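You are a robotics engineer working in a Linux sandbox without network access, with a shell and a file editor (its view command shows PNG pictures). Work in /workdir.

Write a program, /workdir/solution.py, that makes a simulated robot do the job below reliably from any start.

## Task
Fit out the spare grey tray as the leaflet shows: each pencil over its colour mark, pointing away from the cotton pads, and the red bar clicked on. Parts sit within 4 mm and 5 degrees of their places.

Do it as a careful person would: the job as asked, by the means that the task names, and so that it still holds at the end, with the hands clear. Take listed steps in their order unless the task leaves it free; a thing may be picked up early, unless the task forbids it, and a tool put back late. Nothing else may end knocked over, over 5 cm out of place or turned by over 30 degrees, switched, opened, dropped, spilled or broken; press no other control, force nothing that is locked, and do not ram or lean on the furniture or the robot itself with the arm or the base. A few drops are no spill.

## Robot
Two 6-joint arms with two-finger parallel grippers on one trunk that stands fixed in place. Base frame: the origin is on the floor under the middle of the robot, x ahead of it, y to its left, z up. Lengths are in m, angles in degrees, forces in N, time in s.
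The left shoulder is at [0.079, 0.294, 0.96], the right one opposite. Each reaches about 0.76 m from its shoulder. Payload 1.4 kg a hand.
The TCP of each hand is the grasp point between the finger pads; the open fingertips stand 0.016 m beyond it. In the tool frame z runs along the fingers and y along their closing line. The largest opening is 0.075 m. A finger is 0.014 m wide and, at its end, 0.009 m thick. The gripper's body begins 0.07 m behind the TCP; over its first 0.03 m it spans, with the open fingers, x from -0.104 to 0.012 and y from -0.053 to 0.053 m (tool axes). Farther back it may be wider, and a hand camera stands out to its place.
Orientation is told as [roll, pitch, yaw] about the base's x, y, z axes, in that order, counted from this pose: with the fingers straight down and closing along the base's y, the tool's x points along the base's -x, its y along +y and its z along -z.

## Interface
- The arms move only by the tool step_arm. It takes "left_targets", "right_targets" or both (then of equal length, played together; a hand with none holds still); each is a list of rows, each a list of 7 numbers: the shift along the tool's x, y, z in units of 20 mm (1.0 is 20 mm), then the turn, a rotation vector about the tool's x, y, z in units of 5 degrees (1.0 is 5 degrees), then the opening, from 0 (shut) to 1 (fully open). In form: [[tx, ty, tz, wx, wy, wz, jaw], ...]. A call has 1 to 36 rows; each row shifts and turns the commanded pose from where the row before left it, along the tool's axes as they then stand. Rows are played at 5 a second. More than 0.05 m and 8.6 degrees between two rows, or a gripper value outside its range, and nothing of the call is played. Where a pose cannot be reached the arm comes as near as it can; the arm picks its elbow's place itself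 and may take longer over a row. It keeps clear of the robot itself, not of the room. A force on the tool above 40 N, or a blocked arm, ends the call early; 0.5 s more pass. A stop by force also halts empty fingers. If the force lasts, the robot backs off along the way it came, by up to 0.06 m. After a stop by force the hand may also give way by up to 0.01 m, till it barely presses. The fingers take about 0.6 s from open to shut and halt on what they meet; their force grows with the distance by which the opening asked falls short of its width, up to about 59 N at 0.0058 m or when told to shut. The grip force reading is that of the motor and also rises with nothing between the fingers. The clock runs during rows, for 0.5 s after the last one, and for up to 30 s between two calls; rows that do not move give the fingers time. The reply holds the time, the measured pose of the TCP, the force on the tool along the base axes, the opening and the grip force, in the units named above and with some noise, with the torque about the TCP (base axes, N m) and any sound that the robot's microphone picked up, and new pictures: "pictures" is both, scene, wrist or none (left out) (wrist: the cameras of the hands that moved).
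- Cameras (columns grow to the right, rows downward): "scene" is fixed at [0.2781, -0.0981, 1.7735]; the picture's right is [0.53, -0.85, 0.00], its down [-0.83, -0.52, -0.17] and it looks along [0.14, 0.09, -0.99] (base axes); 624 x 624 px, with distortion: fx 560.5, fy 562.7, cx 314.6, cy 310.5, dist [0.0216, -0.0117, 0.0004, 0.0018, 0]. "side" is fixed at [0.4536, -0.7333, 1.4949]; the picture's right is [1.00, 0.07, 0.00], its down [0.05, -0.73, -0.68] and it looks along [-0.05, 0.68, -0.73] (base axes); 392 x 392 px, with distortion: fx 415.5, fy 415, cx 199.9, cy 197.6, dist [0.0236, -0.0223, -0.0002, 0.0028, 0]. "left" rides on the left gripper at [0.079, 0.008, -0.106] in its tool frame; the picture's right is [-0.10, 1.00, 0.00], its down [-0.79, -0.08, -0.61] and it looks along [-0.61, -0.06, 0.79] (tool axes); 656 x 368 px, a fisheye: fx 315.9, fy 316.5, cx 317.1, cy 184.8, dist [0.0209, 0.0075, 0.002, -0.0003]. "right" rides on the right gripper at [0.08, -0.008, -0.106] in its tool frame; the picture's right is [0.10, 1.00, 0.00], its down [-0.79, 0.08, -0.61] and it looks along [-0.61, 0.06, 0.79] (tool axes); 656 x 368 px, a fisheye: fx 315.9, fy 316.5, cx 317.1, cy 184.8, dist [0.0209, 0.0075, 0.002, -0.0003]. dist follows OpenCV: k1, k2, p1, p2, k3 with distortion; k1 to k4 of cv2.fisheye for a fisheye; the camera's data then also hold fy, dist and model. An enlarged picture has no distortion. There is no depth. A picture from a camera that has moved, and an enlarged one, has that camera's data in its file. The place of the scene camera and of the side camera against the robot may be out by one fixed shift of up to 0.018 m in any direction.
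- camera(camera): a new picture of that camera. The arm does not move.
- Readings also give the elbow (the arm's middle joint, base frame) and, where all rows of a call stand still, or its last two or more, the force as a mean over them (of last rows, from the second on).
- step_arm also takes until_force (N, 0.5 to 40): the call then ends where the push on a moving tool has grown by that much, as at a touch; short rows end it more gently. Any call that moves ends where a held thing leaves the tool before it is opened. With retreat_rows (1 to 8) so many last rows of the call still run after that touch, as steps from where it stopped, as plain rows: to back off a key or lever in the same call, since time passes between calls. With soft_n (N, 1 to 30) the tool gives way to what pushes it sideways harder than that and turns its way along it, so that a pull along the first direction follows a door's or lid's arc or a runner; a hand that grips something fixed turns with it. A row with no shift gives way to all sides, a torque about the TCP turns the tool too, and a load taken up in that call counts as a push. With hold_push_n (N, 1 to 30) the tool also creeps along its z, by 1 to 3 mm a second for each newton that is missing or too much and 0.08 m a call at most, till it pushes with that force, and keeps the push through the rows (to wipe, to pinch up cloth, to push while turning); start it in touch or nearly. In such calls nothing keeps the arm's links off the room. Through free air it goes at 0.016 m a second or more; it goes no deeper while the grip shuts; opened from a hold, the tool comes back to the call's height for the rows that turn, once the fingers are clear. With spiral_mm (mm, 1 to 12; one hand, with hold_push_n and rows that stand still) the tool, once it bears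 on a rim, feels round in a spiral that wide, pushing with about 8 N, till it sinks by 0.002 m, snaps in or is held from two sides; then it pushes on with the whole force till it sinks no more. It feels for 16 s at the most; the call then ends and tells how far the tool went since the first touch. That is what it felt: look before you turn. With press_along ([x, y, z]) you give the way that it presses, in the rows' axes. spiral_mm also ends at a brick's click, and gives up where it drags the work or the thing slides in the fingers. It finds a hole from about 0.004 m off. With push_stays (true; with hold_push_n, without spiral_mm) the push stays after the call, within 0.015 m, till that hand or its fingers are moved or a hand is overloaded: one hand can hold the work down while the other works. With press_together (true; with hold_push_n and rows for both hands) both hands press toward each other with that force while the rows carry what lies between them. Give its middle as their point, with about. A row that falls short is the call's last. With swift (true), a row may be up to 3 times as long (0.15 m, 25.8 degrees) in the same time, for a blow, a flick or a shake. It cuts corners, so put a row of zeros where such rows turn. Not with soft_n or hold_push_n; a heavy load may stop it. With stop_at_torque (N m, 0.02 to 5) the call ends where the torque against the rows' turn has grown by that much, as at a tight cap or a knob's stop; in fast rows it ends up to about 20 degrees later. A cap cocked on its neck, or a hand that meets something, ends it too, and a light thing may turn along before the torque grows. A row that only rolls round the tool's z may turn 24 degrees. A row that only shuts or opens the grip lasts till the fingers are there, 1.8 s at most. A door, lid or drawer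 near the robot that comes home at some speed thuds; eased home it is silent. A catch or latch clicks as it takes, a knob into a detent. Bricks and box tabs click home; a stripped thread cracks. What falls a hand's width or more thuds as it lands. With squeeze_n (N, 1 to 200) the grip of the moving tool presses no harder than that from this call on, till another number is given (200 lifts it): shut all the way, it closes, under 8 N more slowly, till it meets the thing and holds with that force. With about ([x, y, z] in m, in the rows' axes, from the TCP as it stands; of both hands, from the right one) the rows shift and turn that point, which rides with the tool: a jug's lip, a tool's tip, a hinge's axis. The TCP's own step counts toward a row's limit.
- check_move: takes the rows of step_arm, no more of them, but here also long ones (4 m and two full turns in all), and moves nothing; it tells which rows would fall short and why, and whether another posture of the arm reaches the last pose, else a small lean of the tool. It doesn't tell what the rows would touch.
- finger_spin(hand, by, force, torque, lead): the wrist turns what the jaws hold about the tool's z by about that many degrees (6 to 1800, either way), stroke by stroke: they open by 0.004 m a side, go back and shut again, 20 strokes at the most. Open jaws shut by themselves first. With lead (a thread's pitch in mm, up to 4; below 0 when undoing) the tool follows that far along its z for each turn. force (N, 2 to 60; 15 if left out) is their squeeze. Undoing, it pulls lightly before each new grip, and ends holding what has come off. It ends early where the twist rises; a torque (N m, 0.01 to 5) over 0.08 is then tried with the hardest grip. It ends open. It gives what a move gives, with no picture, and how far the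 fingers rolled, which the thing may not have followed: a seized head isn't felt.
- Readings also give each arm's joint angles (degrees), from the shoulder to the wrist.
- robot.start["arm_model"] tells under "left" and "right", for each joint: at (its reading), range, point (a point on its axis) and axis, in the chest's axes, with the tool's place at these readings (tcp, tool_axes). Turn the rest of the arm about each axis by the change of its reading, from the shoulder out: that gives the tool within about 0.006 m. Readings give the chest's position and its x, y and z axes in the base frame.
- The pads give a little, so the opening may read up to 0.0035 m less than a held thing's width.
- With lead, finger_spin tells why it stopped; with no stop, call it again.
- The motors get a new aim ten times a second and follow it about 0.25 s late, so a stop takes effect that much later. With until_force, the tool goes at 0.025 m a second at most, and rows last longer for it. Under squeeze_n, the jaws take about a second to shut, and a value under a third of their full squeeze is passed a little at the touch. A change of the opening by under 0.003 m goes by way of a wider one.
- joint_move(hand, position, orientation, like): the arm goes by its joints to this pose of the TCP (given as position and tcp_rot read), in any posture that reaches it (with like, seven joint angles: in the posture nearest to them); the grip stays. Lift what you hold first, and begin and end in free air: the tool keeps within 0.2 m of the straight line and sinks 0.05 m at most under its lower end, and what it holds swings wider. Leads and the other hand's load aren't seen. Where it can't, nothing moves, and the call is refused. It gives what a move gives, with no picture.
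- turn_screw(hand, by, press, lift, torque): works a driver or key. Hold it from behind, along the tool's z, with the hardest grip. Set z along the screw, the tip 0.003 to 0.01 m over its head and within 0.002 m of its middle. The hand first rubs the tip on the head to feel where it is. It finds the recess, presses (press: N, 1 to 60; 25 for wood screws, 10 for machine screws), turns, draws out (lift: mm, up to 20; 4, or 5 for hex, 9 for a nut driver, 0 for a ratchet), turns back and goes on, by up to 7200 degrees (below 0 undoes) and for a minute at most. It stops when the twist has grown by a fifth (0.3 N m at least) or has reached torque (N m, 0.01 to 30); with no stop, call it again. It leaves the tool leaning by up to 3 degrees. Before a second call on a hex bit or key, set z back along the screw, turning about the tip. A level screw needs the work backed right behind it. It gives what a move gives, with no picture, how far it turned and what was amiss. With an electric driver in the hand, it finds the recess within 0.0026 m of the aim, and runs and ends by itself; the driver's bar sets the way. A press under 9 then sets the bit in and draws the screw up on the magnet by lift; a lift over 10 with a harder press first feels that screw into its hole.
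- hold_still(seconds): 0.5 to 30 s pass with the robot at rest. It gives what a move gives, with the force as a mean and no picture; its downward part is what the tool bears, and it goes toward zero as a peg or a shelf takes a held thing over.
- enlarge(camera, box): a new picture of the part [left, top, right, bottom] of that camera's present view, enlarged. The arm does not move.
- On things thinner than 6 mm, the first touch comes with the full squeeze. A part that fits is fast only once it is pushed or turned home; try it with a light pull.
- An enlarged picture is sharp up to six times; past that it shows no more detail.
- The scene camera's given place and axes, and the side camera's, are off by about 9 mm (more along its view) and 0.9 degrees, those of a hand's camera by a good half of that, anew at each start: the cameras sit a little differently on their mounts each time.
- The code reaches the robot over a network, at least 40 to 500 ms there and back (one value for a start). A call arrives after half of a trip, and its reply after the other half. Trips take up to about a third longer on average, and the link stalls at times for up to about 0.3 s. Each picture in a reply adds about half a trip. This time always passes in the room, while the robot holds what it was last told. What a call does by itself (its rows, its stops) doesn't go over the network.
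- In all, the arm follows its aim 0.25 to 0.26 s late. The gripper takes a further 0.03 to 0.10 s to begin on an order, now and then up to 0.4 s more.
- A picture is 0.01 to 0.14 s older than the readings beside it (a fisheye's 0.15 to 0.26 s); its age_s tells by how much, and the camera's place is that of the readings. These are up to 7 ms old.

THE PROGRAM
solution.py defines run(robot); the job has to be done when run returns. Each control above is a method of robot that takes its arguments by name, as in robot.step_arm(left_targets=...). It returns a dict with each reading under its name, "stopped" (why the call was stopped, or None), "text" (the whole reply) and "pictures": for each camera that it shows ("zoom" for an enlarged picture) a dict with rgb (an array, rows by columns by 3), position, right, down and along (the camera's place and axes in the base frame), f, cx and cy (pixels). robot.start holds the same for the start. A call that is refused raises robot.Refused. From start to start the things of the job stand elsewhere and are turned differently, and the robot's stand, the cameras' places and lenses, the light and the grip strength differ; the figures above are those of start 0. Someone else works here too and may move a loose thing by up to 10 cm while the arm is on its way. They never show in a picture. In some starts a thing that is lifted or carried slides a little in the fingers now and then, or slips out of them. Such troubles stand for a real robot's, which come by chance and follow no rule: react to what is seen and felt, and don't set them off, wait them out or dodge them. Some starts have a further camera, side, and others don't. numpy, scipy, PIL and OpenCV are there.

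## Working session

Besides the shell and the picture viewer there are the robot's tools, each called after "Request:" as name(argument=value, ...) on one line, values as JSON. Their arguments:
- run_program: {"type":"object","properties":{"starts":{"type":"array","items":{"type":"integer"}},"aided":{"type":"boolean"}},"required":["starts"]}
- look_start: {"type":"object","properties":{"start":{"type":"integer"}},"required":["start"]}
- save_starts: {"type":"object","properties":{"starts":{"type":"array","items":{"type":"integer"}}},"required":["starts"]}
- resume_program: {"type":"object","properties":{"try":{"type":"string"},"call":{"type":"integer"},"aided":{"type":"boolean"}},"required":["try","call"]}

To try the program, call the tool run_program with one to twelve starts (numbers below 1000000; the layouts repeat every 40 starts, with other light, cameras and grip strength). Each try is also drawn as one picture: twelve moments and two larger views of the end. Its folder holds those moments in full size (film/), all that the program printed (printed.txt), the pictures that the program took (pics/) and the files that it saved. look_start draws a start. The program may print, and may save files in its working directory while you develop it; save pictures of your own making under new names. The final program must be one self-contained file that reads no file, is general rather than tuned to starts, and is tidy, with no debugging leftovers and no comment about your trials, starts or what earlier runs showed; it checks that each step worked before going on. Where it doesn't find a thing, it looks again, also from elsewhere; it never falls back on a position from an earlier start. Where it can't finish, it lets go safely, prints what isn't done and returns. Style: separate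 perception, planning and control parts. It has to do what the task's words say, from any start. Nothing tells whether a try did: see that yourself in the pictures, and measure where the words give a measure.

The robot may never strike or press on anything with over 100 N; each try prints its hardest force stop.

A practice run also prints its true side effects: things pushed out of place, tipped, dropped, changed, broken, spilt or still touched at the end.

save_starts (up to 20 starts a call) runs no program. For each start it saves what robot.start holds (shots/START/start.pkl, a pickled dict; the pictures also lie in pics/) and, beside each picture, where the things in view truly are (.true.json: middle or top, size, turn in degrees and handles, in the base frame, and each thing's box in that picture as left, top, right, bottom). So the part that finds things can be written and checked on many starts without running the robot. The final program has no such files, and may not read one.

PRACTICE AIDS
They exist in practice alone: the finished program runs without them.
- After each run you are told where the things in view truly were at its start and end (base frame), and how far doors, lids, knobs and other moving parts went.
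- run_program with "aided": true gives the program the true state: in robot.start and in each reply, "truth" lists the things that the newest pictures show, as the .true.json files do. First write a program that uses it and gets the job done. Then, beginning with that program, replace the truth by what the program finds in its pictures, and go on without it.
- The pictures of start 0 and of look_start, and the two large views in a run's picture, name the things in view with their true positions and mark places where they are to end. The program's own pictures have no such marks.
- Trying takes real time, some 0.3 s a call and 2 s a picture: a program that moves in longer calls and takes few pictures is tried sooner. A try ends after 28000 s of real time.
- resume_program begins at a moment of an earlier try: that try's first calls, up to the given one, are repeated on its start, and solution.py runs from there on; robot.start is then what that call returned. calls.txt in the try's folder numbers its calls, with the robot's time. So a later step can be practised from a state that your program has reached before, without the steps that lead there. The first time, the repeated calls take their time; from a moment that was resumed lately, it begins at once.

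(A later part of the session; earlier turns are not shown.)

```bash
cd /workdir && cat src/33_find.py src/34_lookout.py
```

```text
def chroma(tones):
    """The hue and saturation of log colours as a point in a plane; grey lies at its origin."""
    r, g, b = np.moveaxis(np.exp(tones - TONES["table"]), -1, 0)
    return np.stack([(r - g) * 2.1, (r + g - 2 * b) * 1.2], -1) / (r + g + b)[..., None]


def likeness(tones, expected, shading=0.0):
    """How well log colours match (0 to 1) a colour that may be up to `shading` darker."""
    wanted = chroma(expected)
    error, vivid = chroma(tones) - wanted, np.linalg.norm(wanted, axis=-1)
    radial = (error * unit(wanted)).sum(-1)
    aside = (error ** 2).sum(-1) - radial ** 2
    light = np.log(np.exp(tones).sum(-1) / np.exp(expected).sum(-1))
    light = light - np.clip(light, -shading, 0)
    return np.exp(-0.5 * (aside / (0.05 + 0.08 * vivid) ** 2 + (radial / (0.06 + 0.25 * vivid)) ** 2
                          + (light / (0.14 + 0.3 * vivid)) ** 2))


class Evidence:
    """Weighs the colours that a view shows around a spot for and against a body lying there."""

    def __init__(self, view, scenery, solids, body_pose):
        self.eye = view.pose[:3, 3]
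        corners = np.vstack([s.corners for s in solids])
        half = np.abs(corners).max(0)
        half[1:] = half[1:].max()
        grid = np.array(list(itertools.product(np.linspace(-1, 1, 9), (-1, 1), (-1, 1))))
        outline = view.project(carry(body_pose, grid * (half + [25, 12, 12])))
        region = np.zeros(view.size[::-1], np.uint8)
        cv2.fillConvexPoly(region, cv2.convexHull(np.int32(outline.clip(-3000, 3000))), 1)
        stride = int(math.sqrt(region.sum() / 5000)) + 1
        pixels = np.argwhere(region[::stride, ::stride])[:, ::-1] * float(stride)
        pixels = pixels[view.shows(pixels)]
        self.rays = view.rays(pixels)
        self.tones = view.tone[np.int32(pixels[:, 1]), np.int32(pixels[:, 0])]
        expected, self.ranges, known = self._render(scenery)
        ground = known & ~np.isfinite(cast(placed(solids, body_pose), self.eye, self.rays)[1])
        if ground.sum() > 20:
            self.tones = self.tones - np.median((self.tones - expected)[ground], 0)
        self.without = np.where(known, likeness(self.tones, expected, 0.25), 0.4)

    def _render(self, solids):
        index, ranges, normals = cast(solids, self.eye, self.rays)
        names = np.array([s.material for s in solids] + [UNKNOWN])[index]
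        known = names != UNKNOWN
        expected = np.zeros((len(names), 3))
        if known.any():
            expected[known] = tone_of(names[known], normals[known])
        return expected, ranges, known

    def gain(self, solids, body_pose):
        """How much better the colours are explained with the body: in all, and per pixel of it."""
        expected, ranges, known = self._render(placed(solids, body_pose))
        shown = known & (ranges < self.ranges + 1)
        gains = (likeness(self.tones, expected + 0.1, 0.3) - self.without)[shown]
        return gains.sum(), gains.sum() / (len(gains) + 5)


class Sighting:
    """A part's pose fitted in a view, with how well the picture bears it out.

    With `ranging` off, the picture is not trusted for the part's distance from the camera.
    """

    def __init__(self, view, part, guess, covariance, scenery, evidence, ranging):
        values, vectors = np.linalg.eigh(covariance)
        spread = vectors * np.sqrt(values.clip(1e-6))
        eye = carry(inverse(guess), view.pose[:3, 3])
        away = np.zeros(6)
        if not ranging:
            seen = Outline(view, part.solids, guess, scenery).points
            away[:3] = 4 * unit(unit(seen - eye).sum(0))
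        reach = min(22.0, 3 + 6 * view.focal[0] / np.linalg.norm(eye))
        fit = Fit([view], part.solids, guess, np.column_stack([spread, away]), scenery, reach)
        self.pose, self.share, self.count = guess @ nudge(spread @ fit.state[:6]), fit.share, fit.count
        self.gain, self.mean_gain = evidence.gain(part.solids, fit.pose)
        self.merit = max(self.gain, 0.1) * self.share ** 2 * (1 + 0.15 * guess[2, 2])
        self.likely = self.count > 12 and self.share > (0.45 if self.mean_gain > 0.12 else 0.62)
        self.fit = fit


def sight(view, part, guesses, scenery, loyal=True, ranging=True):
    """The best sighting of a part out of some guesses, each a pose and its covariance.

    When `loyal`, a likely sighting from the first guess gives way only to a clearly better one.
    """
    evidence = Evidence(view, scenery, part.solids, guesses[0][0])
    first, *others = (Sighting(view, part, *guess, scenery, evidence, ranging) for guess in guesses)
    if loyal and first.likely:
        others = [s for s in others if s.gain > 1.1 * max(first.gain, 10) and s.merit > 1.15 * first.merit]
    return max([first] + others, key=lambda s: s.merit)


class Survey:
    """The work area as some views from one place show it, searched for parts by their colours."""

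    CELL, HEIGHT = 1.5, 6.0

    def __init__(self, views, world, blinds=()):
        self.views, self.world, self.blinds = views, world, list(blinds)
        self.xs, self.ys = np.arange(*WORK_X, self.CELL), np.arange(*WORK_Y, self.CELL)
        self.tones = np.zeros((len(self.ys), len(self.xs), 3), np.float32)
        self.shown = np.zeros(self.tones.shape[:2], bool)
        for view in sorted(views, key=lambda v: v.focal[0]):
            tones, shown = overhead(view, np.eye(4), self.xs, self.ys, self.HEIGHT, silhouette(view, self.blinds))
            self.tones[shown] = tones[shown]
            self.shown |= shown
        solids = world.solids()
        index = self._paint(solids)
        names = np.array([s.material for s in solids] + [UNKNOWN])[index]
        error = self.tones - np.array([TONES.get(s.material, TONES["wall"]) for s in solids])[index]
        ground = self.shown & np.isin(names, GROUNDS)
        if ground.any():
            cast_off = np.median(error[ground], 0)
            light = (error - cast_off).mean(2)
            ground &= np.abs(error - cast_off - light[..., None]).max(2) < 0.08
            field = np.zeros_like(light)
            for limit in (0.5, 0.2):
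                weight = np.float32(ground & (np.abs(light - field) < limit))
                field = cv2.blur(weight * light, (75, 75)) / (cv2.blur(weight, (75, 75)) + 0.02)
            self.tones -= np.float32(cast_off + field[..., None])

    def _paint(self, solids):
        """Which solid covers each cell, as seen from the camera (-1: none)."""
        eye = self.views[0].pose[:3, 3]
        index = np.full(self.shown.shape, -1, np.int32)
        for i in np.argsort([s.corners[:, 2].max() for s in solids]):
            offsets = solids[i].corners - eye
            flat = eye[:2] + offsets[:, :2] * (self.HEIGHT - eye[2]) / np.minimum(offsets[:, 2:], -5)
            cells = np.int32((flat - [self.xs[0], self.ys[0]]) / self.CELL * 4).clip(-30000, 30000)
            cv2.fillConvexPoly(index, cv2.convexHull(cells), int(i), shift=2)
        return index

    def lines(self, part, count):
        """Level poses along which the part's colour shows, likeliest first."""
        solids = self.world.solids(part)
        index = self._paint(solids)
        expected = np.array([TONES.get(s.material, TONES["wall"]) for s in solids] + [np.zeros(3)])[index]
        plain = np.array([s.material in GROUNDS for s in solids] + [False])[index]
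        behind = np.where(plain, likeness(self.tones, expected, 0.1), likeness(self.tones, expected, 0.6))
        pale = part.material in ("pads", "divider")
        own = likeness(self.tones, TONES[part.material] + 0.05, 0.1 if pale else 0.55)
        colour = np.float32(self.shown * own ** 2 / (own + behind + 0.02))
        length, narrow, wide = 2 * part.half[0], 2 * part.half[1:].min(), 2 * part.half[1:].max()
        inner = (length * 0.95, wide * 0.9 if pale or part.kind == "block" else narrow)
        sizes = [tuple(int(v / self.CELL / 2) * 2 + 1 for v in size)
                 for size in (inner, (length + 12, wide + 14), (length + 24, wide + 26))]
        hollow = np.prod(sizes[1]) / np.prod(sizes[2])
        side = int(np.hypot(*colour.shape))
        peaks = []
        for yaw in np.arange(0, 180, 2.0 if length > 100 else 5.0):
            warp = cv2.getRotationMatrix2D((colour.shape[1] / 2, colour.shape[0] / 2), yaw, 1)
            warp[:, 2] += (side - np.array(colour.shape[::-1])) / 2
            turned = cv2.warpAffine(colour, warp, (side, side))
            body, near, far = (cv2.blur(turned, size) for size in sizes)
            score = body - (far - hollow * near) / (1 - hollow)
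            for _ in range(2):
                _, best, _, spot = cv2.minMaxLoc(score)
                cv2.circle(score, spot, int(20 / self.CELL), -1, -1)
                cell = cv2.invertAffineTransform(warp) @ [*spot, 1]
                peaks.append((best, cell * self.CELL + [self.xs[0], self.ys[0]], yaw))
        chosen = []
        for score, spot, yaw in sorted(peaks, key=lambda p: -p[0]):
            offsets = [np.abs((spot - c[:2, 3]) @ c[:2, :2]) for c in chosen]
            if score > 0.15 and all(x > length / 2 or y > wide / 2 + 8 for x, y in offsets):
                chosen.append(shift(*spot, self.HEIGHT) @ turn(Z_AXIS, yaw))
        return chosen[:count]

    def best_view(self, t):
        def merit(view):
            pixel = view.project(t[:3, 3])
            return min(np.r_[pixel, view.size - pixel].min(), 110) * math.sqrt(view.focal[0])
        return max(self.views, key=merit)

    def examine(self, part, guesses):
        """The best fit of a part out of some level poses that it may lie in."""
        return sight(self.best_view(guesses[0]), part, [self.world.lying(part, level) for level in guesses],
                     self.world.solids(part) + self.blinds, loyal=False)

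    def along(self, part, line):
        """Level poses in which a part would show its colour along a line."""
        eye = self.views[0].pose[:3, 3]
        guesses = []
        for lie in part.lies():
            level = line @ lie
            height = self.world.resting(part, level)[2, 3]
            level[:3, 3] = eye + (line[:3, 3] - eye) * (height - eye[2]) / (self.HEIGHT - eye[2])
            guesses.append(level @ shift(9.0 if part.kind == "pencil" else 0.0))
        return guesses

    def in_store(self, part):
        """The part's pose if it lies in the rack or stands in its holder."""
        if part.kind == "pencil":
            rows = np.abs(self.ys - RACK_Y) < 70
            own = likeness(self.tones[rows], TONES[part.material] + 0.05, 0.55) * self.shown[rows]
            eye = self.views[0].pose[:3, 3]
            seen_at = eye[0] + (RACK_X - eye[0]) * (self.HEIGHT - eye[2]) / (RACK_Z - eye[2])
            x = RACK_X[np.interp(seen_at, self.xs, ndimage.uniform_filter1d(own.mean(0), 3)).argmax()]
            sighting = self.examine(part, [shift(x, RACK_Y) @ turn(Z_AXIS, a) for a in (-90, 90)])
            return sighting if sighting.share > 0.7 and sighting.mean_gain > 0.25 else None
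        if part.material == "divider":
            sighting = self.examine(part, [shift(*DIVIDER_STAND)])
            return sighting if sighting.likely else None
        return None

    def find(self, part):
        """The part's likeliest pose; None if nothing looks enough like it."""
        sightings = []
        for line in self.lines(part, 3):
            sighting = self.examine(part, self.along(part, line))
            if sighting.share > 0.45 and sighting.mean_gain > 0.17:
                sightings.append(sighting)
                if sighting.share > 0.75 and sighting.mean_gain > 0.25:
                    break
        return max(sightings, key=lambda s: s.share * s.mean_gain, default=None)
class Lookout:
    """Takes pictures, and keeps the world and the hands' models true to what they show."""

    TILES = ((80, -270), (80, 0), (80, 270), (260, -200), (260, 200))
    USUAL_BOARD = shift(330, 0, BOARD_HEIGHT)

    def __init__(self, robot, world):
        self.robot, self.world = robot, world
        self.cameras = [name for name in ("scene", "side") if name in robot.start["pictures"]]
        self.board = None

    def survey(self, camera):
        """The work area as a fixed camera shows it; None if the board cannot be made out."""
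        whole = View(self.robot.camera(camera=camera)["pictures"][camera])
        known = self.board is not None
        whole.pose = inverse(self.board if known else self.USUAL_BOARD) @ whole.given
        solids, spread = self.world.board + self.world.tray, np.diag([20, 20, 20, 1.2, 1.2, 1.2]) ** 2
        blinds = placed(chest_solids(), whole.pose @ inverse(whole.given))
        guesses = match_board(whole, solids, range(-6, 7, 3) if known else range(-30, 31, 3), 100 if known else 400, blinds)
        fix = max((CameraFix([whole], solids, guess, spread, reach=10) for guess in guesses), key=lambda f: f.count)
        if fix.share < 0.35:
            return None
        whole.pose = fix.pose
        tiles = [self._zoom(camera, whole, spot) for spot in self.TILES]
        whole.pose = CameraFix(tiles, solids, fix.pose, spread / 9, reach=8).pose
        board = whole.given @ inverse(whole.pose)
        self.board = self.board if known else board
        return Survey(tiles + [whole], self.world, placed(chest_solids(), inverse(board)))

    def _zoom(self, camera, whole, spot):
        half = whole.size[0] * 0.185
        middle = np.clip(whole.project(np.array([*spot, 0.0])), half, whole.size - half)
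        corners = [int(v) for v in np.r_[middle - half, middle + half]]
        return View(self.robot.enlarge(camera=camera, box=corners)["pictures"]["zoom"])

    def locate(self, survey, parts):
        """Looks for parts in a survey. Each takes the pose found; those not found lose theirs."""
        for part in parts:
            part.pose = None
        for part in reversed(parts):
            sighting = survey.in_store(part)
            part.seated = sighting is not None
            sighting = sighting or survey.find(part)
            part.pose = sighting and part.upright(sighting.pose)

    def look(self, arm, others, without):
        """A picture from a hand's camera, which also corrects that hand's model.

        `others` are further solids that may hide things; `without` is a part not to rely on.
        """
        view, model, world = arm.picture(), arm.model, self.world
        marks = world.board + world.tray + world.shapes(lambda part: part.seated and part is not without)
        loose = world.shapes(lambda part: not part.seated or part is without)
        guess, doubt = view.pose, model.doubt()
        riders = placed(hand_mask(arm.opening) + arm.load, inverse(model.mount)) + placed(loose + others, inverse(guess))
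        reach = 5 + 3 * math.sqrt(4 * np.trace(doubt[:3, :3]) + 30 * np.trace(doubt[3:, 3:]))
        fix = CameraFix([view], marks, guess, doubt, riders, min(reach, 30))
        if fix.share < 0.55 and (reach > 30 or fix.count > 40):
            view.pose = guess
            guesses = match_board(view, marks, range(-9, 10, 3), 100, placed(riders, guess))[:2]
            fixes = [CameraFix([view], marks, other, doubt, riders, 25) for other in guesses]
            fix = max([fix] + [f for f in fixes if f.share > 0.6 and f.count > 120], key=lambda f: f.share)
        view.fixed = fix.share > 0.5 and fix.count > 25
        if view.fixed:
            model.correct(fix.pose, fix.information)
        view.pose, view.hand = model.camera(), placed(hand_mask(arm.opening), model.tool())
        return view

    def track(self, view, part):
        """Finds a part anew in a hand's view, near where it was or else anywhere. Tells whether it is found."""
        world, sighting = self.world, None
        if part.pose is not None:
            guesses = [(part.pose, lying_spread(part.pose, 3, *((0.4, 0.4) if part.seated else (0.9, 1.3)), 2))]
            if not part.seated:
                guesses += [world.lying(part, levelled(part.pose) @ shift(slide)) for slide in (0, -7, 7)]
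            sighting = sight(view, part, guesses, world.solids(part) + view.hand)
        if sighting is None or not sighting.likely:
            sighting = Survey([view], world, view.hand).find(part)
            part.seated = part.seated and sighting is None
        if sighting is not None:
            part.pose = part.upright(sighting.pose)
        return sighting is not None

    def in_hand(self, view, arm):
        """The tool's pose on the part that a hand holds; None if its view does not show the part."""
        pads = shift(z=FINGERTIP - 4)
        spread = np.diag([1.5, 0.4, 1.2, 1.0, 1.2, 0.8]) ** 2
        holds = [shift(slide) @ arm.grasp.hold @ pads for slide in (0, -5, 5)]
        guesses = [(arm.pose @ pads @ inverse(hold), adjoint(hold) @ spread @ adjoint(hold).T) for hold in holds]
        sighting = sight(view, arm.part, guesses, self.world.solids() + view.hand, ranging=False)
        return inverse(sighting.pose) @ arm.pose if sighting.likely else None

    def offered(self, view, giver, where):
        """The pose of a part that the other hand holds near `where`; None if the view does not show it."""
        fingers = placed(hand_mask(giver.opening), where @ giver.grasp.hold)
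        spread = np.diag([3.0, 3.0, 3.0, 1.5, 1.5, 1.5]) ** 2
        guesses = [(where @ shift(0, y, z), spread) for y, z in ((0, 0), (6, 0), (-6, 0), (0, 6), (0, -6))]
        sighting = sight(view, giver.part, guesses, self.world.solids() + view.hand + fingers)
        return sighting.pose if sighting.likely else None

    def in_place(self, view, part):
        """The pose of a part that sits at or near its place; None if the view does not show it there."""
        guesses = [(part.goal @ shift(slide), lying_spread(part.goal, 2, 0.6, 1.0, 2)) for slide in (0, -6, 6)]
        sighting = sight(view, part, guesses, self.world.solids(part) + view.hand)
        return sighting.pose if sighting.likely else None
```

```bash
cd /workdir && cat src/60_job.py
```

```text
# ======================================================================
# Control: the job
# ======================================================================


class GiveUp(Exception):
    """The job cannot be finished."""


class Scout:
    """Moves the cameras to where they show what has to be known."""

    SWEEP = ((170, -220), (200, 0), (170, 220), (0, 220), (0, 0), (0, -240))

    def __init__(self, lookout, crew, world):
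        self.lookout, self.crew, self.world = lookout, crew, world

    def look(self, arm, without=None):
        return self.lookout.look(arm, self.crew.beside(arm), without)

    def look_from(self, arm, spot, swings, distance, without=None):
        """A look at a spot, turned by one of `swings` from the arm's line of reach, as far as it can."""
        reach = heading(np.asarray(spot) - carry(arm.model.base, arm.kinematics.points[0]))
        target = vantage(arm.model, spot, [reach + swing for swing in swings], distance)
        if target is not None:
            self.crew.travel(arm, target)
        return self.look(arm, without)

    def first_survey(self):
        for arm in self.crew.at_work():
            arm.anchor()
            self.crew.swing_aside(arm)
        surveys = (self.lookout.survey(camera) for camera in self.lookout.cameras)
        survey = next((survey for survey in surveys if survey), None)
        if survey is None:
            raise Setback("the board does not show")
        self.lookout.locate(survey, self.world.parts)
        for model in self.crew.models.values():
            model.begin(self.lookout.board)

    def calibrate(self, hand):
        """Finds the camera's seat on a hand, and the arm's errors, from a few looks at the tray."""
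        arm = self.crew.call_up(hand)
        model, views = arm.model, []
        for y, swing, distance in ((0, 0, 150), (-60, -50, 110), (60, 50, 100), (0, 0, 80)):
            views.append(self.look_from(arm, (10, y, 0), [swing], distance))
            if model.mount is model.lens:
                mount = fit_mount(views, model.lens, arm.opening)
                model.mount = model.mount if mount is None else mount
        mount = fit_mount(views, model.lens, arm.opening)
        if mount is None or sum(view.fixed for view in views) < 2:
            raise Setback("its pictures do not match the board and the fingers")
        model.mount = mount

    def look_round(self, arm, part):
        """Looks from other sides for a part that does not show where it was. Tells whether it is found."""
        for swings, distance in (((-45, 45), 110), ((0,), 170)):
            if self.lookout.track(self.look_from(arm, part.pose[:3, 3], swings, distance, part), part):
                return True
        return False

    def search(self, part):
        """Looks for a part with the fixed cameras, and then with the hands' cameras all over the board."""
        self.crew.call_up()
        for camera in self.lookout.cameras:
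            survey = self.lookout.survey(camera)
            if survey:
                self.lookout.locate(survey, [part])
            if part.pose is not None:
                return
        for x, y in self.SWEEP:
            in_base = carry(self.lookout.board, (x, y, 0))
            view = self.look_from(self.crew.call_up("left" if in_base[1] > 0 else "right"), (x, y, 0), [0], 150)
            if self.lookout.track(view, part):
                return
        raise Setback("it is nowhere to be seen")

    def inspect(self, arm, part, view):
        """Takes note of how a part sits in its place. Where a view leaves doubt, it looks from the side."""
        found = self.lookout.in_place(view, part)
        if not part.sits(found, 0.6):
            across = heading(part.goal[:3, 0]) - heading(part.goal[:3, 3] - arm.model.stand[:3, 3])
            view = self.look_from(arm, part.goal[:3, 3], [across - 90, across + 90], 90, part)
            found = self.lookout.in_place(view, part)
        part.seen_at(found)

    def review(self):
        """Looks over all that has been fitted."""
        arm = (self.crew.at_work() or [self.crew.arms["right"]])[0]
        for y in (REST_Y[0] - 45, DIVIDER_Y + 45):
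            view = self.look_from(arm, (0, y, RIM_Z), [0], 110)
            for part in self.world.parts:
                if part.fitted and abs(part.goal[1, 3] - y) < 65:
                    self.inspect(arm, part, view)


class Fitter:
    """Picks parts up and brings them to their places."""

    def __init__(self, scout):
        self.scout, self.lookout, self.crew, self.world = scout, scout.lookout, scout.crew, scout.world

    def planner(self, part):
        return Planner(self.world, self.crew.models, part)

    def fit(self, part):
        for _ in range(3):
            if part.pose is None:
                self.scout.search(part)
            if not part.only_slid():
                self.deliver(self.pick_up(part))
            for _ in range(3):
                if part.only_slid():
                    self.slide_home(part)
            if part.fitted:
                return
        raise Setback("it has only been moved about")

    def pick_up(self, part):
        """Takes a part where it lies, and tells which arm holds it."""
        pick, looked_round = self.planner(part).plan(), False
        for _ in range(5):
            if pick is None:
                part.pose = None
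                raise Setback("no hand can take it where it lies")
            arm = self.crew.call_up(pick.grasp.hand)
            self.crew.travel(arm, outlook(arm.model, pick.tool))
            if not self.lookout.track(self.scout.look(arm, part), part) and not looked_round:
                looked_round = self.scout.look_round(arm, part)
                if not looked_round:
                    part.pose = None
                    raise Setback("it is not where it was")
            pick = self.planner(part).plan(pick.grasp)
            if pick and pick.grasp.hand == arm.hand and max(gap(arm.pose, outlook(arm.model, pick.tool))) < 18:
                arm.set_jaw(pick.opening)
                arm.move([backed_off(pick.tool, 16)])
                self.grip(arm, part, part.pose, pick.grasp, pick.tool)
                part.pose, part.seated = None, False
                arm.creep(shift(z=8) @ arm.pose)
                arm.move([shift(z=HOVER - 8) @ arm.pose])
                return arm
        raise Setback("it does not keep still")

    @staticmethod
    def grip(arm, part, part_pose, grasp, tool):
        """Moves open fingers round a part and shuts them on it."""
        arm.creep(tool)
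        arm.settle(tool, 1.8)
        if gap(arm.pose, tool)[0] > 4:
            raise Setback("the fingers have met something")
        arm.set_jaw(0, squeeze_n=12 if part.material == "pads" else 25)
        if not max(grasp.width - 6, 0.8) < arm.opening < grasp.width + (7 if part.kind == "bar" else 4):
            raise Setback("the fingers have not shut on it")
        offset = step_of(inverse(part_pose @ grasp.hold) @ arm.pose)
        arm.part, arm.grasp = part, grasp._replace(hold=grasp.hold @ nudge(offset * [1, 0, 1, 0, 1, 0]),
                                                   width=max(grasp.width, arm.opening))

    def check_hold(self, arm):
        """Takes note of how the hand's camera now shows the part in the hand."""
        view = self.scout.look(arm)
        hold = self.lookout.in_hand(view, arm) if arm.opening > 0.8 else None
        if hold is None:
            raise Setback("it does not show in the hand")
        arm.grasp = arm.grasp._replace(hold=hold)

    def deliver(self, arm):
        """Brings a held part to its place, or to a free spot from which it can be taken better."""
        part = arm.part
        way = self.planner(part).onward(arm.grasp)
        for _ in range(5):
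            if way is None:
                raise Setback("it cannot be brought to its place as it is held")
            if isinstance(way, Handover):
                arm = self.hand_over(arm, way)
            else:
                self.crew.travel(arm, shift(z=HOVER) @ way.place @ arm.grasp.hold)
                self.check_hold(arm)
            way = self.planner(part).onward(arm.grasp, way)
            if isinstance(way, Put) and max(gap(arm.part_pose, shift(z=HOVER) @ way.place)) < 14:
                break
        else:
            raise Setback("it does not keep still in the hand")
        if way.final and part.kind == "wall":
            self.slot_in(arm, way.place)
        elif way.final and part.kind == "bar":
            self.click_on(arm, way.place)
        else:
            self.lower(arm, way.place)
        self.let_go(arm, way.opening)
        if way.final and part.kind == "bar":
            part.seen_at(part.goal)
        elif way.final:
            self.scout.inspect(arm, part, self.scout.look(arm, part))
            if not (part.fitted or part.only_slid()):
                raise Setback("it does not sit in its place")

    def slide_home(self, part):
        """Drags a pencil along its notches to its place, wedged between the tips of the fingers."""
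        touch = self.planner(part).touch()
        if touch is None:
            raise Setback("no hand reaches it")
        arm = self.crew.call_up(touch.hand)
        self.crew.travel(arm, shift(z=HOVER) @ touch.tool)
        part.seen_at(self.lookout.in_place(self.scout.look(arm, part), part))
        if part.only_slid():
            arm.set_jaw(5.5)
            arm.move([shift(z=7) @ touch.tool])
            arm.settle(shift(z=7) @ touch.tool, 1.5)
            arm.creep(shift(z=-4.5) @ touch.tool)
            arm.drag(shift(z=-4.5) @ touch.tool, -part.slide(part.pose) * part.goal[:3, 0])
            arm.creep(shift(z=8) @ arm.pose)
            arm.move([shift(z=HOVER) @ touch.tool])
            arm.set_jaw(FULL_OPENING)
            self.scout.inspect(arm, part, self.scout.look(arm, part))

    def hand_over(self, giver, meeting):
        """Passes a part to the other hand, and tells which arm that is."""
        part, grasp = giver.part, meeting.grasp
        taker = self.crew.arms[grasp.hand]
        self.crew.travel(giver, meeting.place @ giver.grasp.hold)
        self.check_hold(giver)
        taker.set_jaw(grasp.width + 24)
        where = giver.part_pose
        for back in (65, 35):
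            target = where @ grasp.hold @ shift(z=-back)
            self.crew.travel(taker, target) if taker in self.crew.parked else taker.move([target])
            where = self.lookout.offered(self.scout.look(taker), giver, where)
            if where is None:
                raise Setback("the other hand does not see it")
        taker.move([where @ grasp.hold @ shift(z=-16)])
        self.grip(taker, part, where, grasp, where @ grasp.hold)
        giver.set_jaw(giver.grasp.width + 12)
        giver.part = None
        giver.move([giver.pose @ shift(z=-55)], 6)
        giver.set_jaw(FULL_OPENING)
        self.crew.park(giver)
        return taker

    @staticmethod
    def lower(arm, place):
        tool = place @ arm.grasp.hold
        arm.move([shift(z=12) @ tool])
        arm.settle(shift(z=12) @ tool, 2.0)
        if arm.creep(tool) < 5:
            arm.settle(tool, 1.5)

    def slot_in(self, arm, place):
        """Dips one end of a wall into the tray, slides that end home, and lets the other follow."""
        part = arm.part
        depth, insets = (21.0, (1.8, 4.0, 0.0, 2.5)) if part.material == "divider" else (24.5, (6.0, 8.0, 4.0))

        def at(inset, height, tilt):
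            return dipped(part, place, arm.grasp.hold, inset, height, tilt)

        for inset in insets:
            arm.move([at(inset, RIM_Z + 6, DIP)], 8)
            self.check_hold(arm)
            arm.settle(at(inset, RIM_Z + 6, DIP), 1.5)
            if (arm.creep(at(inset, depth, DIP)) < 4.5
                    and arm.creep(at(-3, depth, DIP), at(-3, depth - 1, 0), at(-1, 15, 0)) < 4.5
                    and arm.creep(at(0, FLOOR_Z - 1.5, 0)) < 5.5):
                return
            self.lift(arm, RIM_Z + 8)
        raise Setback("it does not go down its slots")

    def click_on(self, arm, place):
        """Sets the bar's legs over the rim and presses it down, a little aside each time that it does not snap."""
        arm.heard = ""
        for x, y in ((0, 0), (0, 0), (2.5, 0), (-2.5, 0), (0, 1.5), (0, -1.5)):
            self.lower(arm, shift(x, y, 2) @ place)
            arm.press(20)
            if "snap" in arm.heard or "click" in arm.heard:
                return
            self.lift(arm, RIM_Z + 12)
            self.check_hold(arm)
        raise Setback("it does not click on")

    @staticmethod
    def lift(arm, height):
        """Raises a hand until it and its load are above a height."""
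        rise = height - carry(arm.pose, arm.points())[:, 2].min()
        if rise > 0:
            arm.move([shift(z=rise) @ arm.pose], 5, learn=False)

    @staticmethod
    def let_go(arm, opening):
        part, where = arm.part, arm.part_pose
        arm.set_jaw(opening)
        part.pose, arm.part = part.upright(where), None
        arm.creep(backed_off(arm.pose, 12))
        arm.move([shift(z=HOVER) @ arm.pose])
        arm.set_jaw(FULL_OPENING)

    def free_hands(self):
        """After a setback: lays down what a hand still holds, and leaves the hands open and clear."""
        for arm in sorted(self.crew.at_work(), key=lambda arm: arm.part is not None):
            if arm.part and arm.opening < max(arm.grasp.width - 6, 0.8):
                arm.part = None
            if arm.part:
                self.crew.call_up(arm.hand)
                self.lift(arm, RIM_Z + 35)
                put = self.planner(arm.part).aside(arm.grasp)
                self.crew.travel(arm, shift(z=RIM_Z + 35) @ put.place @ arm.grasp.hold)
                self.lower(arm, put.place)
                self.let_go(arm, put.opening)
            elif arm.jaw < FULL_OPENING:
                arm.set_jaw(max(arm.jaw, arm.opening + 5))
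                arm.creep(backed_off(arm.pose, 12))
                self.lift(arm, RIM_Z + 15)
                arm.set_jaw(FULL_OPENING)


class Job:
    """The leaflet's steps in their order, each checked and begun anew where it has not worked."""

    def __init__(self, robot):
        self.troubles = (Setback, robot.Refused)
        self.world = World()
        self.crew = Crew(robot, self.world)
        self.scout = Scout(Lookout(robot, self.world), self.crew, self.world)
        self.fitter = Fitter(self.scout)

    def persist(self, name, step, attempts):
        for attempt in range(attempts):
            try:
                if attempt:
                    self.fitter.free_hands()
                return step()
            except self.troubles as trouble:
                print(f"{name}: {trouble}")
        raise GiveUp(name)

    def do(self):
        self.persist("first survey", self.scout.first_survey, 3)
        for hand in self.crew.arms:
            self.persist(f"{hand} camera", functools.partial(self.scout.calibrate, hand), 3)
        *contents, bar = self.world.parts
        self.complete(contents)
        self.fit(bar)
        self.persist("review", self.scout.review, 3)

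    def fit(self, part):
        self.persist(part.name, functools.partial(self.fitter.fit, part), 6)

    def complete(self, parts):
        """Fits those of some parts that are not in their places, until a review finds them all there."""
        for _ in range(3):
            for part in parts:
                if not part.fitted:
                    self.fit(part)
            self.persist("review", self.scout.review, 3)
            if all(part.fitted for part in parts):
                return
        raise GiveUp("parts do not stay in their places")

    def withdraw(self):
        self.fitter.free_hands()
        self.crew.call_up()


def run(robot):
    job = Job(robot)
    try:
        job.do()
    except GiveUp as step:
        print(f"Given up at: {step}")
    try:
        job.persist("withdrawing", job.withdraw, 3)
    except GiveUp:
        print("Not done: the hands are not clear")
    missing = [part.name for part in job.world.parts if not part.fitted]
    print("Not done: " + ", ".join(missing) if missing else "The tray is fitted out.")
```

```bash
cd /workdir && cat src/50_arm.py src/40_kinematics.py
```

```text
# ======================================================================
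# Control: the arms
# ======================================================================


class Setback(Exception):
    """A step has not worked and has to be begun anew."""


class Arm:
    """Moves a hand through true poses in the board's frame, leading each joint by its friction.

    `part` is what the hand holds, and `grasp` how it holds it. A move that is cut short is a Setback.
    """

    LEAST_STEP = 0.12

    def __init__(self, robot, hand):
        self.robot, self.hand = robot, hand
        self.kinematics = Kinematics(robot.start, hand)
        self.command = tool_reading(robot.start, hand)
        lens = inverse(self.command) @ View(robot.start["pictures"][hand]).given
        self.model = HandModel(self.kinematics, lens, self.kinematics.solve(self.command))
        self.lag = Lag(self.kinematics)
        self.jaw, self.part, self.grasp, self.heard = FULL_OPENING, None, None, ""
        self._note(robot.start)

    @property
    def pose(self):
        return self.model.tool()

    @property
    def part_pose(self):
        return self.pose @ inverse(self.grasp.hold)

    @property
    def load(self):
        """The solids of what the hand holds, in the tool's frame."""
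        return placed(self.part.solids, inverse(self.grasp.hold)) if self.part else []

    def points(self):
        """Points on the hand and its load, in the tool's frame."""
        load = [carry(inverse(self.grasp.hold), self.part.points)] if self.part else []
        return np.vstack([*hand_points(math.ceil(max(self.opening, self.jaw))), *load])

    def _note(self, reply, path=()):
        self.reply = reply
        self.opening = reply[self.hand + "_opening"] * 1000
        self.heard += str(reply.get("heard", ""))
        self.model.pass_through([*path, self.kinematics.solve(tool_reading(reply, self.hand))])

    def anchor(self):
        """Makes the commanded pose the one that the arm stands at."""
        self.command = tool_reading(self.reply, self.hand)
        angles = Rotation.from_matrix((self.command @ DOWN)[:3, :3]).as_euler("xyz", degrees=True)
        self._note(self.robot.joint_move(hand=self.hand, position=(self.command[:3, 3] / 1000).tolist(),
                                         orientation=angles.tolist()))

    def _row(self, command):
        step, self.command = step_of(inverse(self.command) @ command), command
        return np.r_[step[:3] / 20, step[3:] / 5, self.jaw / FULL_OPENING].tolist()

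    def _play(self, rows, path=(), **options):
        """Plays rows that lead along a path of joint readings."""
        for first in range(0, len(rows), 36):
            reply = self.robot.step_arm(**{self.hand + "_targets": rows[first:first + 36]}, **options)
            if reply["stopped"] or any("out of reach" in key for key in reply):
                self._note(reply)
                self.anchor()
                raise Setback(f"the {self.hand} arm was stopped: {reply['stopped'] or 'out of reach'}")
            self._note(reply, path[first:first + 36][:-1])

    def follow(self, path, learn=True):
        """Takes the joint readings along a path, and learns from what is left how far to lead them."""
        joints, way, run, commands = self.model.joints, np.zeros(6), np.zeros(6), [self.command]
        for wanted in path:
            moving = np.abs(wanted - joints) > self.LEAST_STEP
            step = np.where(moving, wanted - joints, 0)
            run = np.where(step * way < 0, 0, run) + np.abs(step)
            joints, way = joints + step, np.where(moving, np.sign(step), way)
            aim = self.kinematics.within_limits(joints + self.lag.expected(joints, way))
            commands += between(commands[-1], self.kinematics.forward(aim), 48, 8.4)
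        self._play([self._row(command) for command in commands[1:]], path)
        if learn:
            self.lag.learn(joints, way * (run > 0.5), aim - self.model.joints, np.linalg.norm(run))

    def swing(self, joints):
        """Turns all joints evenly to some readings."""
        count = int(np.abs(joints - self.model.joints).max() / 5) + 1
        self.follow(np.linspace(self.model.joints, joints, count + 1)[1:])

    def move(self, targets, pace=10.0, learn=True):
        """Goes in straight lines through true poses, `pace` mm a row."""
        poses = [self.pose]
        for target in targets:
            poses += between(poses[-1], target, pace, min(7.0, pace / 3))
        joints, play, path = self.model.joints, self.model.play, []
        for t in poses[1:]:
            link = self.model.joints_for(t)
            play = np.clip(play - (link - joints - play), -self.model.BACKLASH, self.model.BACKLASH)
            joints = link - play
            path.append(joints)
        self.follow(path, learn)

    def creep(self, *targets):
        """A slow move that may touch things. Tells how far (mm) the hand has stayed above its aim."""
        self.move(targets, 3.5, learn=False)
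        return (self.pose - targets[-1])[2, 3]

    def settle(self, target, tolerance):
        """Repeats the last bit of a move that has ended too far off."""
        for _ in range(2):
            if gap(self.pose, target)[0] > tolerance:
                self.creep(target)

    def drag(self, target, motion):
        """Moves a hand that presses toward a pose by some motion, pulling harder as it falls short."""
        start, way, length = self.pose[:3, 3], unit(motion), np.linalg.norm(motion)
        pull = 0.0
        for _ in range(5):
            short = length - (self.pose[:3, 3] - start) @ way
            if short > 0.8:
                pull += min(short, 3.0) if pull else short
                self.creep(shift(*pull * way) @ target)

    def press(self, force):
        """Pushes straight down with a force (N) for a moment."""
        self._play([self._row(self.command)] * 10, hold_push_n=force, press_along=(-self.pose[2, :3]).tolist())
        self.anchor()

    def _ease(self):
        """Rows after which the joints rest within their friction, pressing on nothing."""
        joints = self.model.joints
        eased = self.kinematics.forward(joints + self.lag.expected(joints, np.zeros(6)))
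        return [self._row(command) for command in between(self.command, eased, 48, 8.4)]

    def set_jaw(self, opening, **options):
        rows = self._ease()
        self.jaw = float(np.clip(opening, 0, FULL_OPENING))
        self._play(rows + [self._row(self.command)], **options)

    def picture(self):
        """A picture from the hand at rest, with the camera's pose as the readings give it."""
        self._play(self._ease(), pictures="wrist")
        view = View(self.reply["pictures"][self.hand])
        view.pose = self.model.camera()
        return view


class Crew:
    """Both arms: the one at work is routed over all obstacles, the other waits at the side."""

    GATE, PARK = (340, 280, 1000, 0), (60, 560, 1010, 90)

    def __init__(self, robot, world):
        self.world, self.parked = world, set()
        self.arms = {hand: Arm(robot, hand) for hand in ("left", "right")}
        self.models = {hand: arm.model for hand, arm in self.arms.items()}

    @staticmethod
    def _joints(arm, station):
        x, y, z, yaw = station
        side = 1 if arm.hand == "left" else -1
        return arm.kinematics.solve(shift(x, side * y, z) @ turn(Z_AXIS, side * yaw) @ DOWN)

    def at_work(self):
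        return [arm for arm in self.arms.values() if arm not in self.parked]

    def beside(self, arm):
        """The solids of the other hand and its load, if it is at work too."""
        return [solid for other in self.at_work() if other is not arm
                for solid in placed(sum(hand_solids(other.opening), []) + other.load, other.pose)]

    def swing_aside(self, arm):
        """Parks an arm that stands high over the table."""
        arm.swing(self._joints(arm, self.PARK))
        self.parked.add(arm)

    def park(self, arm):
        if arm not in self.parked:
            self.travel(arm, arm.model.tool_at(self._joints(arm, self.GATE)))
            self.swing_aside(arm)

    def call_up(self, hand=None):
        """Gives the work area to one arm, or clears it."""
        for arm in self.at_work():
            if arm.hand != hand:
                self.park(arm)
        return self.arms.get(hand)

    def travel(self, arm, target):
        if arm in self.parked:
            self.parked.remove(arm)
            arm.swing(self._joints(arm, self.GATE))
        way = route(arm.model, target, arm.points(), self.world.obstacles() + self.beside(arm))
        arm.follow([arm.model.joints_for(t) for t in way])
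# ======================================================================
# Planning: arm kinematics, and the error between readings and the true hand
# ======================================================================

JOINTS = [0, 1, 3, 4, 5, 6]
DOWN = pose(np.diag([-1.0, 1, -1]))


def tool_reading(reply, hand):
    rotation = Rotation.from_euler("xyz", reply[hand + "_tcp_rot"], degrees=True).as_matrix()
    return pose(rotation, np.array(reply[hand + "_position"]) * 1000) @ DOWN


class Kinematics:
    """An arm in the base frame: a turning shoulder, three pitch joints, a swing and a roll."""

    ZERO = np.array([0.0, 0, 90, 0, 90, 0])

    def __init__(self, start, hand):
        model = start["arm_model"][hand]
        chest = shift(*np.array(start["chest position"]) * 1000)
        self.low, self.high = np.array(model["range"])[JOINTS].T
        self.points = carry(chest, np.array(model["point"])[JOINTS] * 1000)
        self.axes = unit(np.array(model["axis"])[JOINTS])
        self.tool = chest @ pose(np.array(model["tool_axes"]).T, np.array(model["tcp"]) * 1000)
        self.points, axes, tool = self.chain(2 * self.ZERO - np.array(model["at"])[JOINTS])
        self.points[:, 1] = self.points[0, 1]
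        self.axes, self.tool = np.round(axes), pose(np.round(tool[:3, :3]), tool[:3, 3])
        self.tool[1, 3] = self.points[0, 1]
        self.wrist = np.array([self.points[4, 0], self.points[0, 1], self.points[5, 2]])
        self.points[3, 2] = self.wrist[2]

    def chain(self, joints):
        """The joints' points and axes and the tool's pose."""
        t, points, axes = np.eye(4), [], []
        for point, axis, angle in zip(self.points, self.axes, np.radians(joints - self.ZERO)):
            points.append(carry(t, point))
            axes.append(t[:3, :3] @ axis)
            rotation = rotation_of(axis * angle)
            t = t @ pose(rotation, point - rotation @ point)
        return np.array(points), np.array(axes), t @ self.tool

    def forward(self, joints):
        return self.chain(joints)[2]

    def solve(self, target):
        """The joint angles for a pose, elbow up; the elbow is straight if the pose is too far."""
        wrist = carry(target @ inverse(self.tool), self.wrist) - self.points[0]
        azimuth = heading(wrist)
        rotation = turn(Z_AXIS, -azimuth)[:3, :3] @ target[:3, :3] @ self.tool[:3, :3].T
        swing = math.asin(np.clip(rotation[1, 0], -1, 1))
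        pitch = math.atan2(-rotation[2, 0], rotation[0, 0])
        roll = math.atan2(-rotation[1, 2], rotation[1, 1])
        shoulder, upper, fore = np.diff(self.points[:4], axis=0)
        link = self.wrist[0] - self.points[3, 0]
        out = math.hypot(*wrist[:2]) - shoulder[0] - link * math.cos(pitch)
        up = wrist[2] - shoulder[2] + link * math.sin(pitch)
        a, b = np.linalg.norm(upper), np.linalg.norm(fore)
        cosine = np.clip((out * out + up * up - a * a - b * b) / (2 * a * b), -1, 1)
        bend = math.acos(cosine)
        lean = math.atan2(out, up) - math.atan2(b * math.sin(bend), a + b * cosine)
        second = lean - math.atan2(upper[0], upper[2])
        third = lean + bend - math.atan2(fore[0], fore[2]) - second
        angles = np.degrees([0, second, third, pitch - second - third,
                             swing * self.axes[4, 2], roll * self.axes[5, 0]])
        angles[0] = azimuth * self.axes[0, 2]
        return self.ZERO + wrap(angles)

    def slack(self, joints):
        """Degrees to the nearest joint limit or to the stretched elbow; negative if beyond."""
        return min((joints - self.low).min(), (self.high - joints).min(), (joints[2] - 26) / 2)

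    def within_limits(self, joints):
        return np.clip(joints, np.maximum(self.low + 0.5, [-180, -180, 24, -180, -180, -180]), self.high - 0.5)

    def jacobian(self, joints):
        """Small tool motions (tool frame) per degree of each joint."""
        points, axes, tool = self.chain(joints)
        return np.vstack([tool[:3, :3].T @ np.cross(axes, tool[:3, 3] - points).T * math.radians(1),
                          tool[:3, :3].T @ axes.T])

    def loads(self, joints):
        """The torques (N m) of the arm's own weight on its joints."""
        points, axes, tool = self.chain(joints)
        centres = np.array([(points[1] + points[2]) / 2, (points[2] + points[3]) / 2, points[4],
                            carry(tool, (-40, 0, -110))])
        weights = 0.0098 * np.array([1.3, 1.0, 0.5, 0.9]) * (np.arange(6)[:, None] < [2, 3, 4, 6])
        levers = weights @ centres - weights.sum(1)[:, None] * points
        return levers[:, 0] * axes[:, 1] - levers[:, 1] * axes[:, 0]


class HandModel:
    """Where a hand truly is in the board's frame: a Kalman filter over the arm's errors.

    The rows of the state are the error of the arm's stand and of the camera's seat, and for each
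    joint its offset, its give under load, its backlash, and a rest that fades as the arm moves.
    `lens` is the camera's given pose on the tool, `mount` its pose as found from the fingers.
    """

    SPREAD = np.array([[25, 25, 15, 1.2, 1.2, 1.5], [5, 5, 5, 0.8, 0.8, 0.8], [1.5] * 6,
                       [0.1, 0.2, 0.3, 0.6, 1.0, 1.0], [0.4] * 6, [0.15] * 6])
    BACKLASH = np.array([0.17, 0.10, 0.07, 0.07, 0.08, 0.06])
    NOISE = np.diag([0.15, 0.15, 0.15, 0.04, 0.04, 0.04]) ** 2

    def __init__(self, kinematics, lens, joints):
        self.kinematics, self.lens, self.mount = kinematics, lens, lens
        self.joints, self.play = joints, np.zeros(6)
        self.foot = shift(*kinematics.points[0])
        self.begin(np.eye(4))

    def begin(self, board):
        """Starts afresh from the board's pose in the base frame."""
        self.stand = inverse(board) @ self.foot
        self.covariance = np.diag(self.SPREAD.ravel() ** 2)
        self._set(np.zeros((6, 6)))

    def _set(self, state):
        self.state = state
        self.base = self.stand @ nudge(state[0]) @ inverse(self.foot)
        self.seat = self.lens @ nudge(state[1])

    def _bend(self, joints):
        offset, give, _, rest = self.state[2:]
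        return offset + give * self.kinematics.loads(joints) + rest

    def camera(self):
        bent = self.joints + self._bend(self.joints) + (1 + self.state[4]) * self.play
        return self.base @ self.kinematics.forward(bent) @ self.seat

    def tool(self):
        return self.camera() @ inverse(self.mount)

    def tool_at(self, joints):
        return self.base @ self.kinematics.forward(joints + self._bend(joints)) @ self.seat @ inverse(self.mount)

    def in_base(self, tool):
        """A true pose of the tool as the bent arm holds it in the base frame."""
        return inverse(self.base) @ tool @ self.mount @ inverse(self.seat)

    def joints_for(self, tool):
        """The joint readings at which the tool truly has a pose, backlash aside."""
        bent = self.kinematics.solve(self.in_base(tool))
        return bent - self._bend(bent - self._bend(bent))

    def pass_through(self, path):
        """Takes note of the joint readings that the arm went through."""
        travel = 0.0
        for joints in path:
            self.play = np.clip(self.play - (joints - self.joints), -self.BACKLASH, self.BACKLASH)
            travel += np.linalg.norm(joints - self.joints)
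            self.joints = joints
        fade = np.ones((6, 6))
        fade[5] = math.exp(-travel / 60 - 0.01)
        self.covariance *= np.outer(fade, fade)
        self.covariance += np.diag(((1 - fade ** 2) * self.SPREAD ** 2).ravel())
        self._set(self.state * fade)

    def _slopes(self):
        per_joint = adjoint(inverse(self.lens)) @ self.kinematics.jacobian(self.joints)
        return np.hstack([adjoint(inverse(self.camera()) @ self.stand), np.eye(6), per_joint,
                          per_joint * self.kinematics.loads(self.joints), per_joint * self.play, per_joint])

    def doubt(self):
        """The covariance of the camera's pose, in its own frame."""
        slopes = self._slopes()
        return slopes @ self.covariance @ slopes.T + self.NOISE

    def correct(self, camera, information):
        """Takes in the camera's pose as a picture gave it, and the information that the picture added."""
        for _ in range(2):
            before = self.doubt()
            gain = self.covariance @ np.linalg.solve(before, self._slopes()).T
            self._set(self.state + (gain @ step_of(inverse(self.camera()) @ camera)).reshape(6, 6))
        after = np.linalg.inv(np.linalg.inv(before) + information)
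        covariance = self.covariance - gain @ (before - after) @ gain.T
        self.covariance = (covariance + covariance.T) / 2


class Lag:
    """How far the joints' readings stay behind their commands: a Kalman filter.

    The state is an offset of each joint, an offset of the tool (outward and up), the friction of
    each joint, and the share of the shoulder's load that adds to its friction.
    """

    START = np.r_[np.zeros(8), 0.25, 0.14, 0.45, 0.35, 0.42, 0.4, 0.072]
    SPREAD = np.r_[[0.15] * 6, 1.2, 1.2, [0.06] * 6, 0.015]
    DRIFT = np.r_[[0.02] * 6, 0.12, 0.2, [0.007] * 6, 0.0]
    JITTER = np.array([0.08, 0.1, 0.15, 0.15, 0.1, 0.1])

    def __init__(self, kinematics):
        self.kinematics = kinematics
        self.state, self.covariance = self.START.copy(), np.diag(self.SPREAD ** 2)

    def _slopes(self, joints, way):
        shifts = self.kinematics.forward(joints)[:3, :3].T @ turn(Z_AXIS, joints[0])[:3, [0, 2]]
        shifts = np.linalg.lstsq(self.kinematics.jacobian(joints), np.pad(shifts, ((0, 3), (0, 0))), rcond=0.003)[0]
        return np.column_stack([np.eye(6), shifts, np.diag(way), way * np.abs(self.kinematics.loads(joints)) * np.eye(6)[1]])

    def expected(self, joints, way):
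        """The lag of joints that last moved in these ways (1, -1, or 0 for none)."""
        return self._slopes(joints, way) @ self.state

    def learn(self, joints, way, lag, travel):
        """Takes in the lag that was left after some degrees of travel, for the joints that moved."""
        self.covariance += np.diag(self.DRIFT ** 2) * (0.25 + min(travel, 60) / 30)
        slopes = self._slopes(joints, way)[way != 0]
        error = lag[way != 0] - slopes @ self.state
        noise = np.diag(self.JITTER[way != 0] ** 2) + 0.4 * np.outer(slopes[:, 6], slopes[:, 6])
        weight = np.linalg.inv(slopes @ self.covariance @ slopes.T + noise)
        gain = self.covariance @ slopes.T @ weight / max(1.0, error @ weight @ error / 8)
        self.state = self.state + gain @ error
        self.covariance = self.covariance - gain @ slopes @ self.covariance
```

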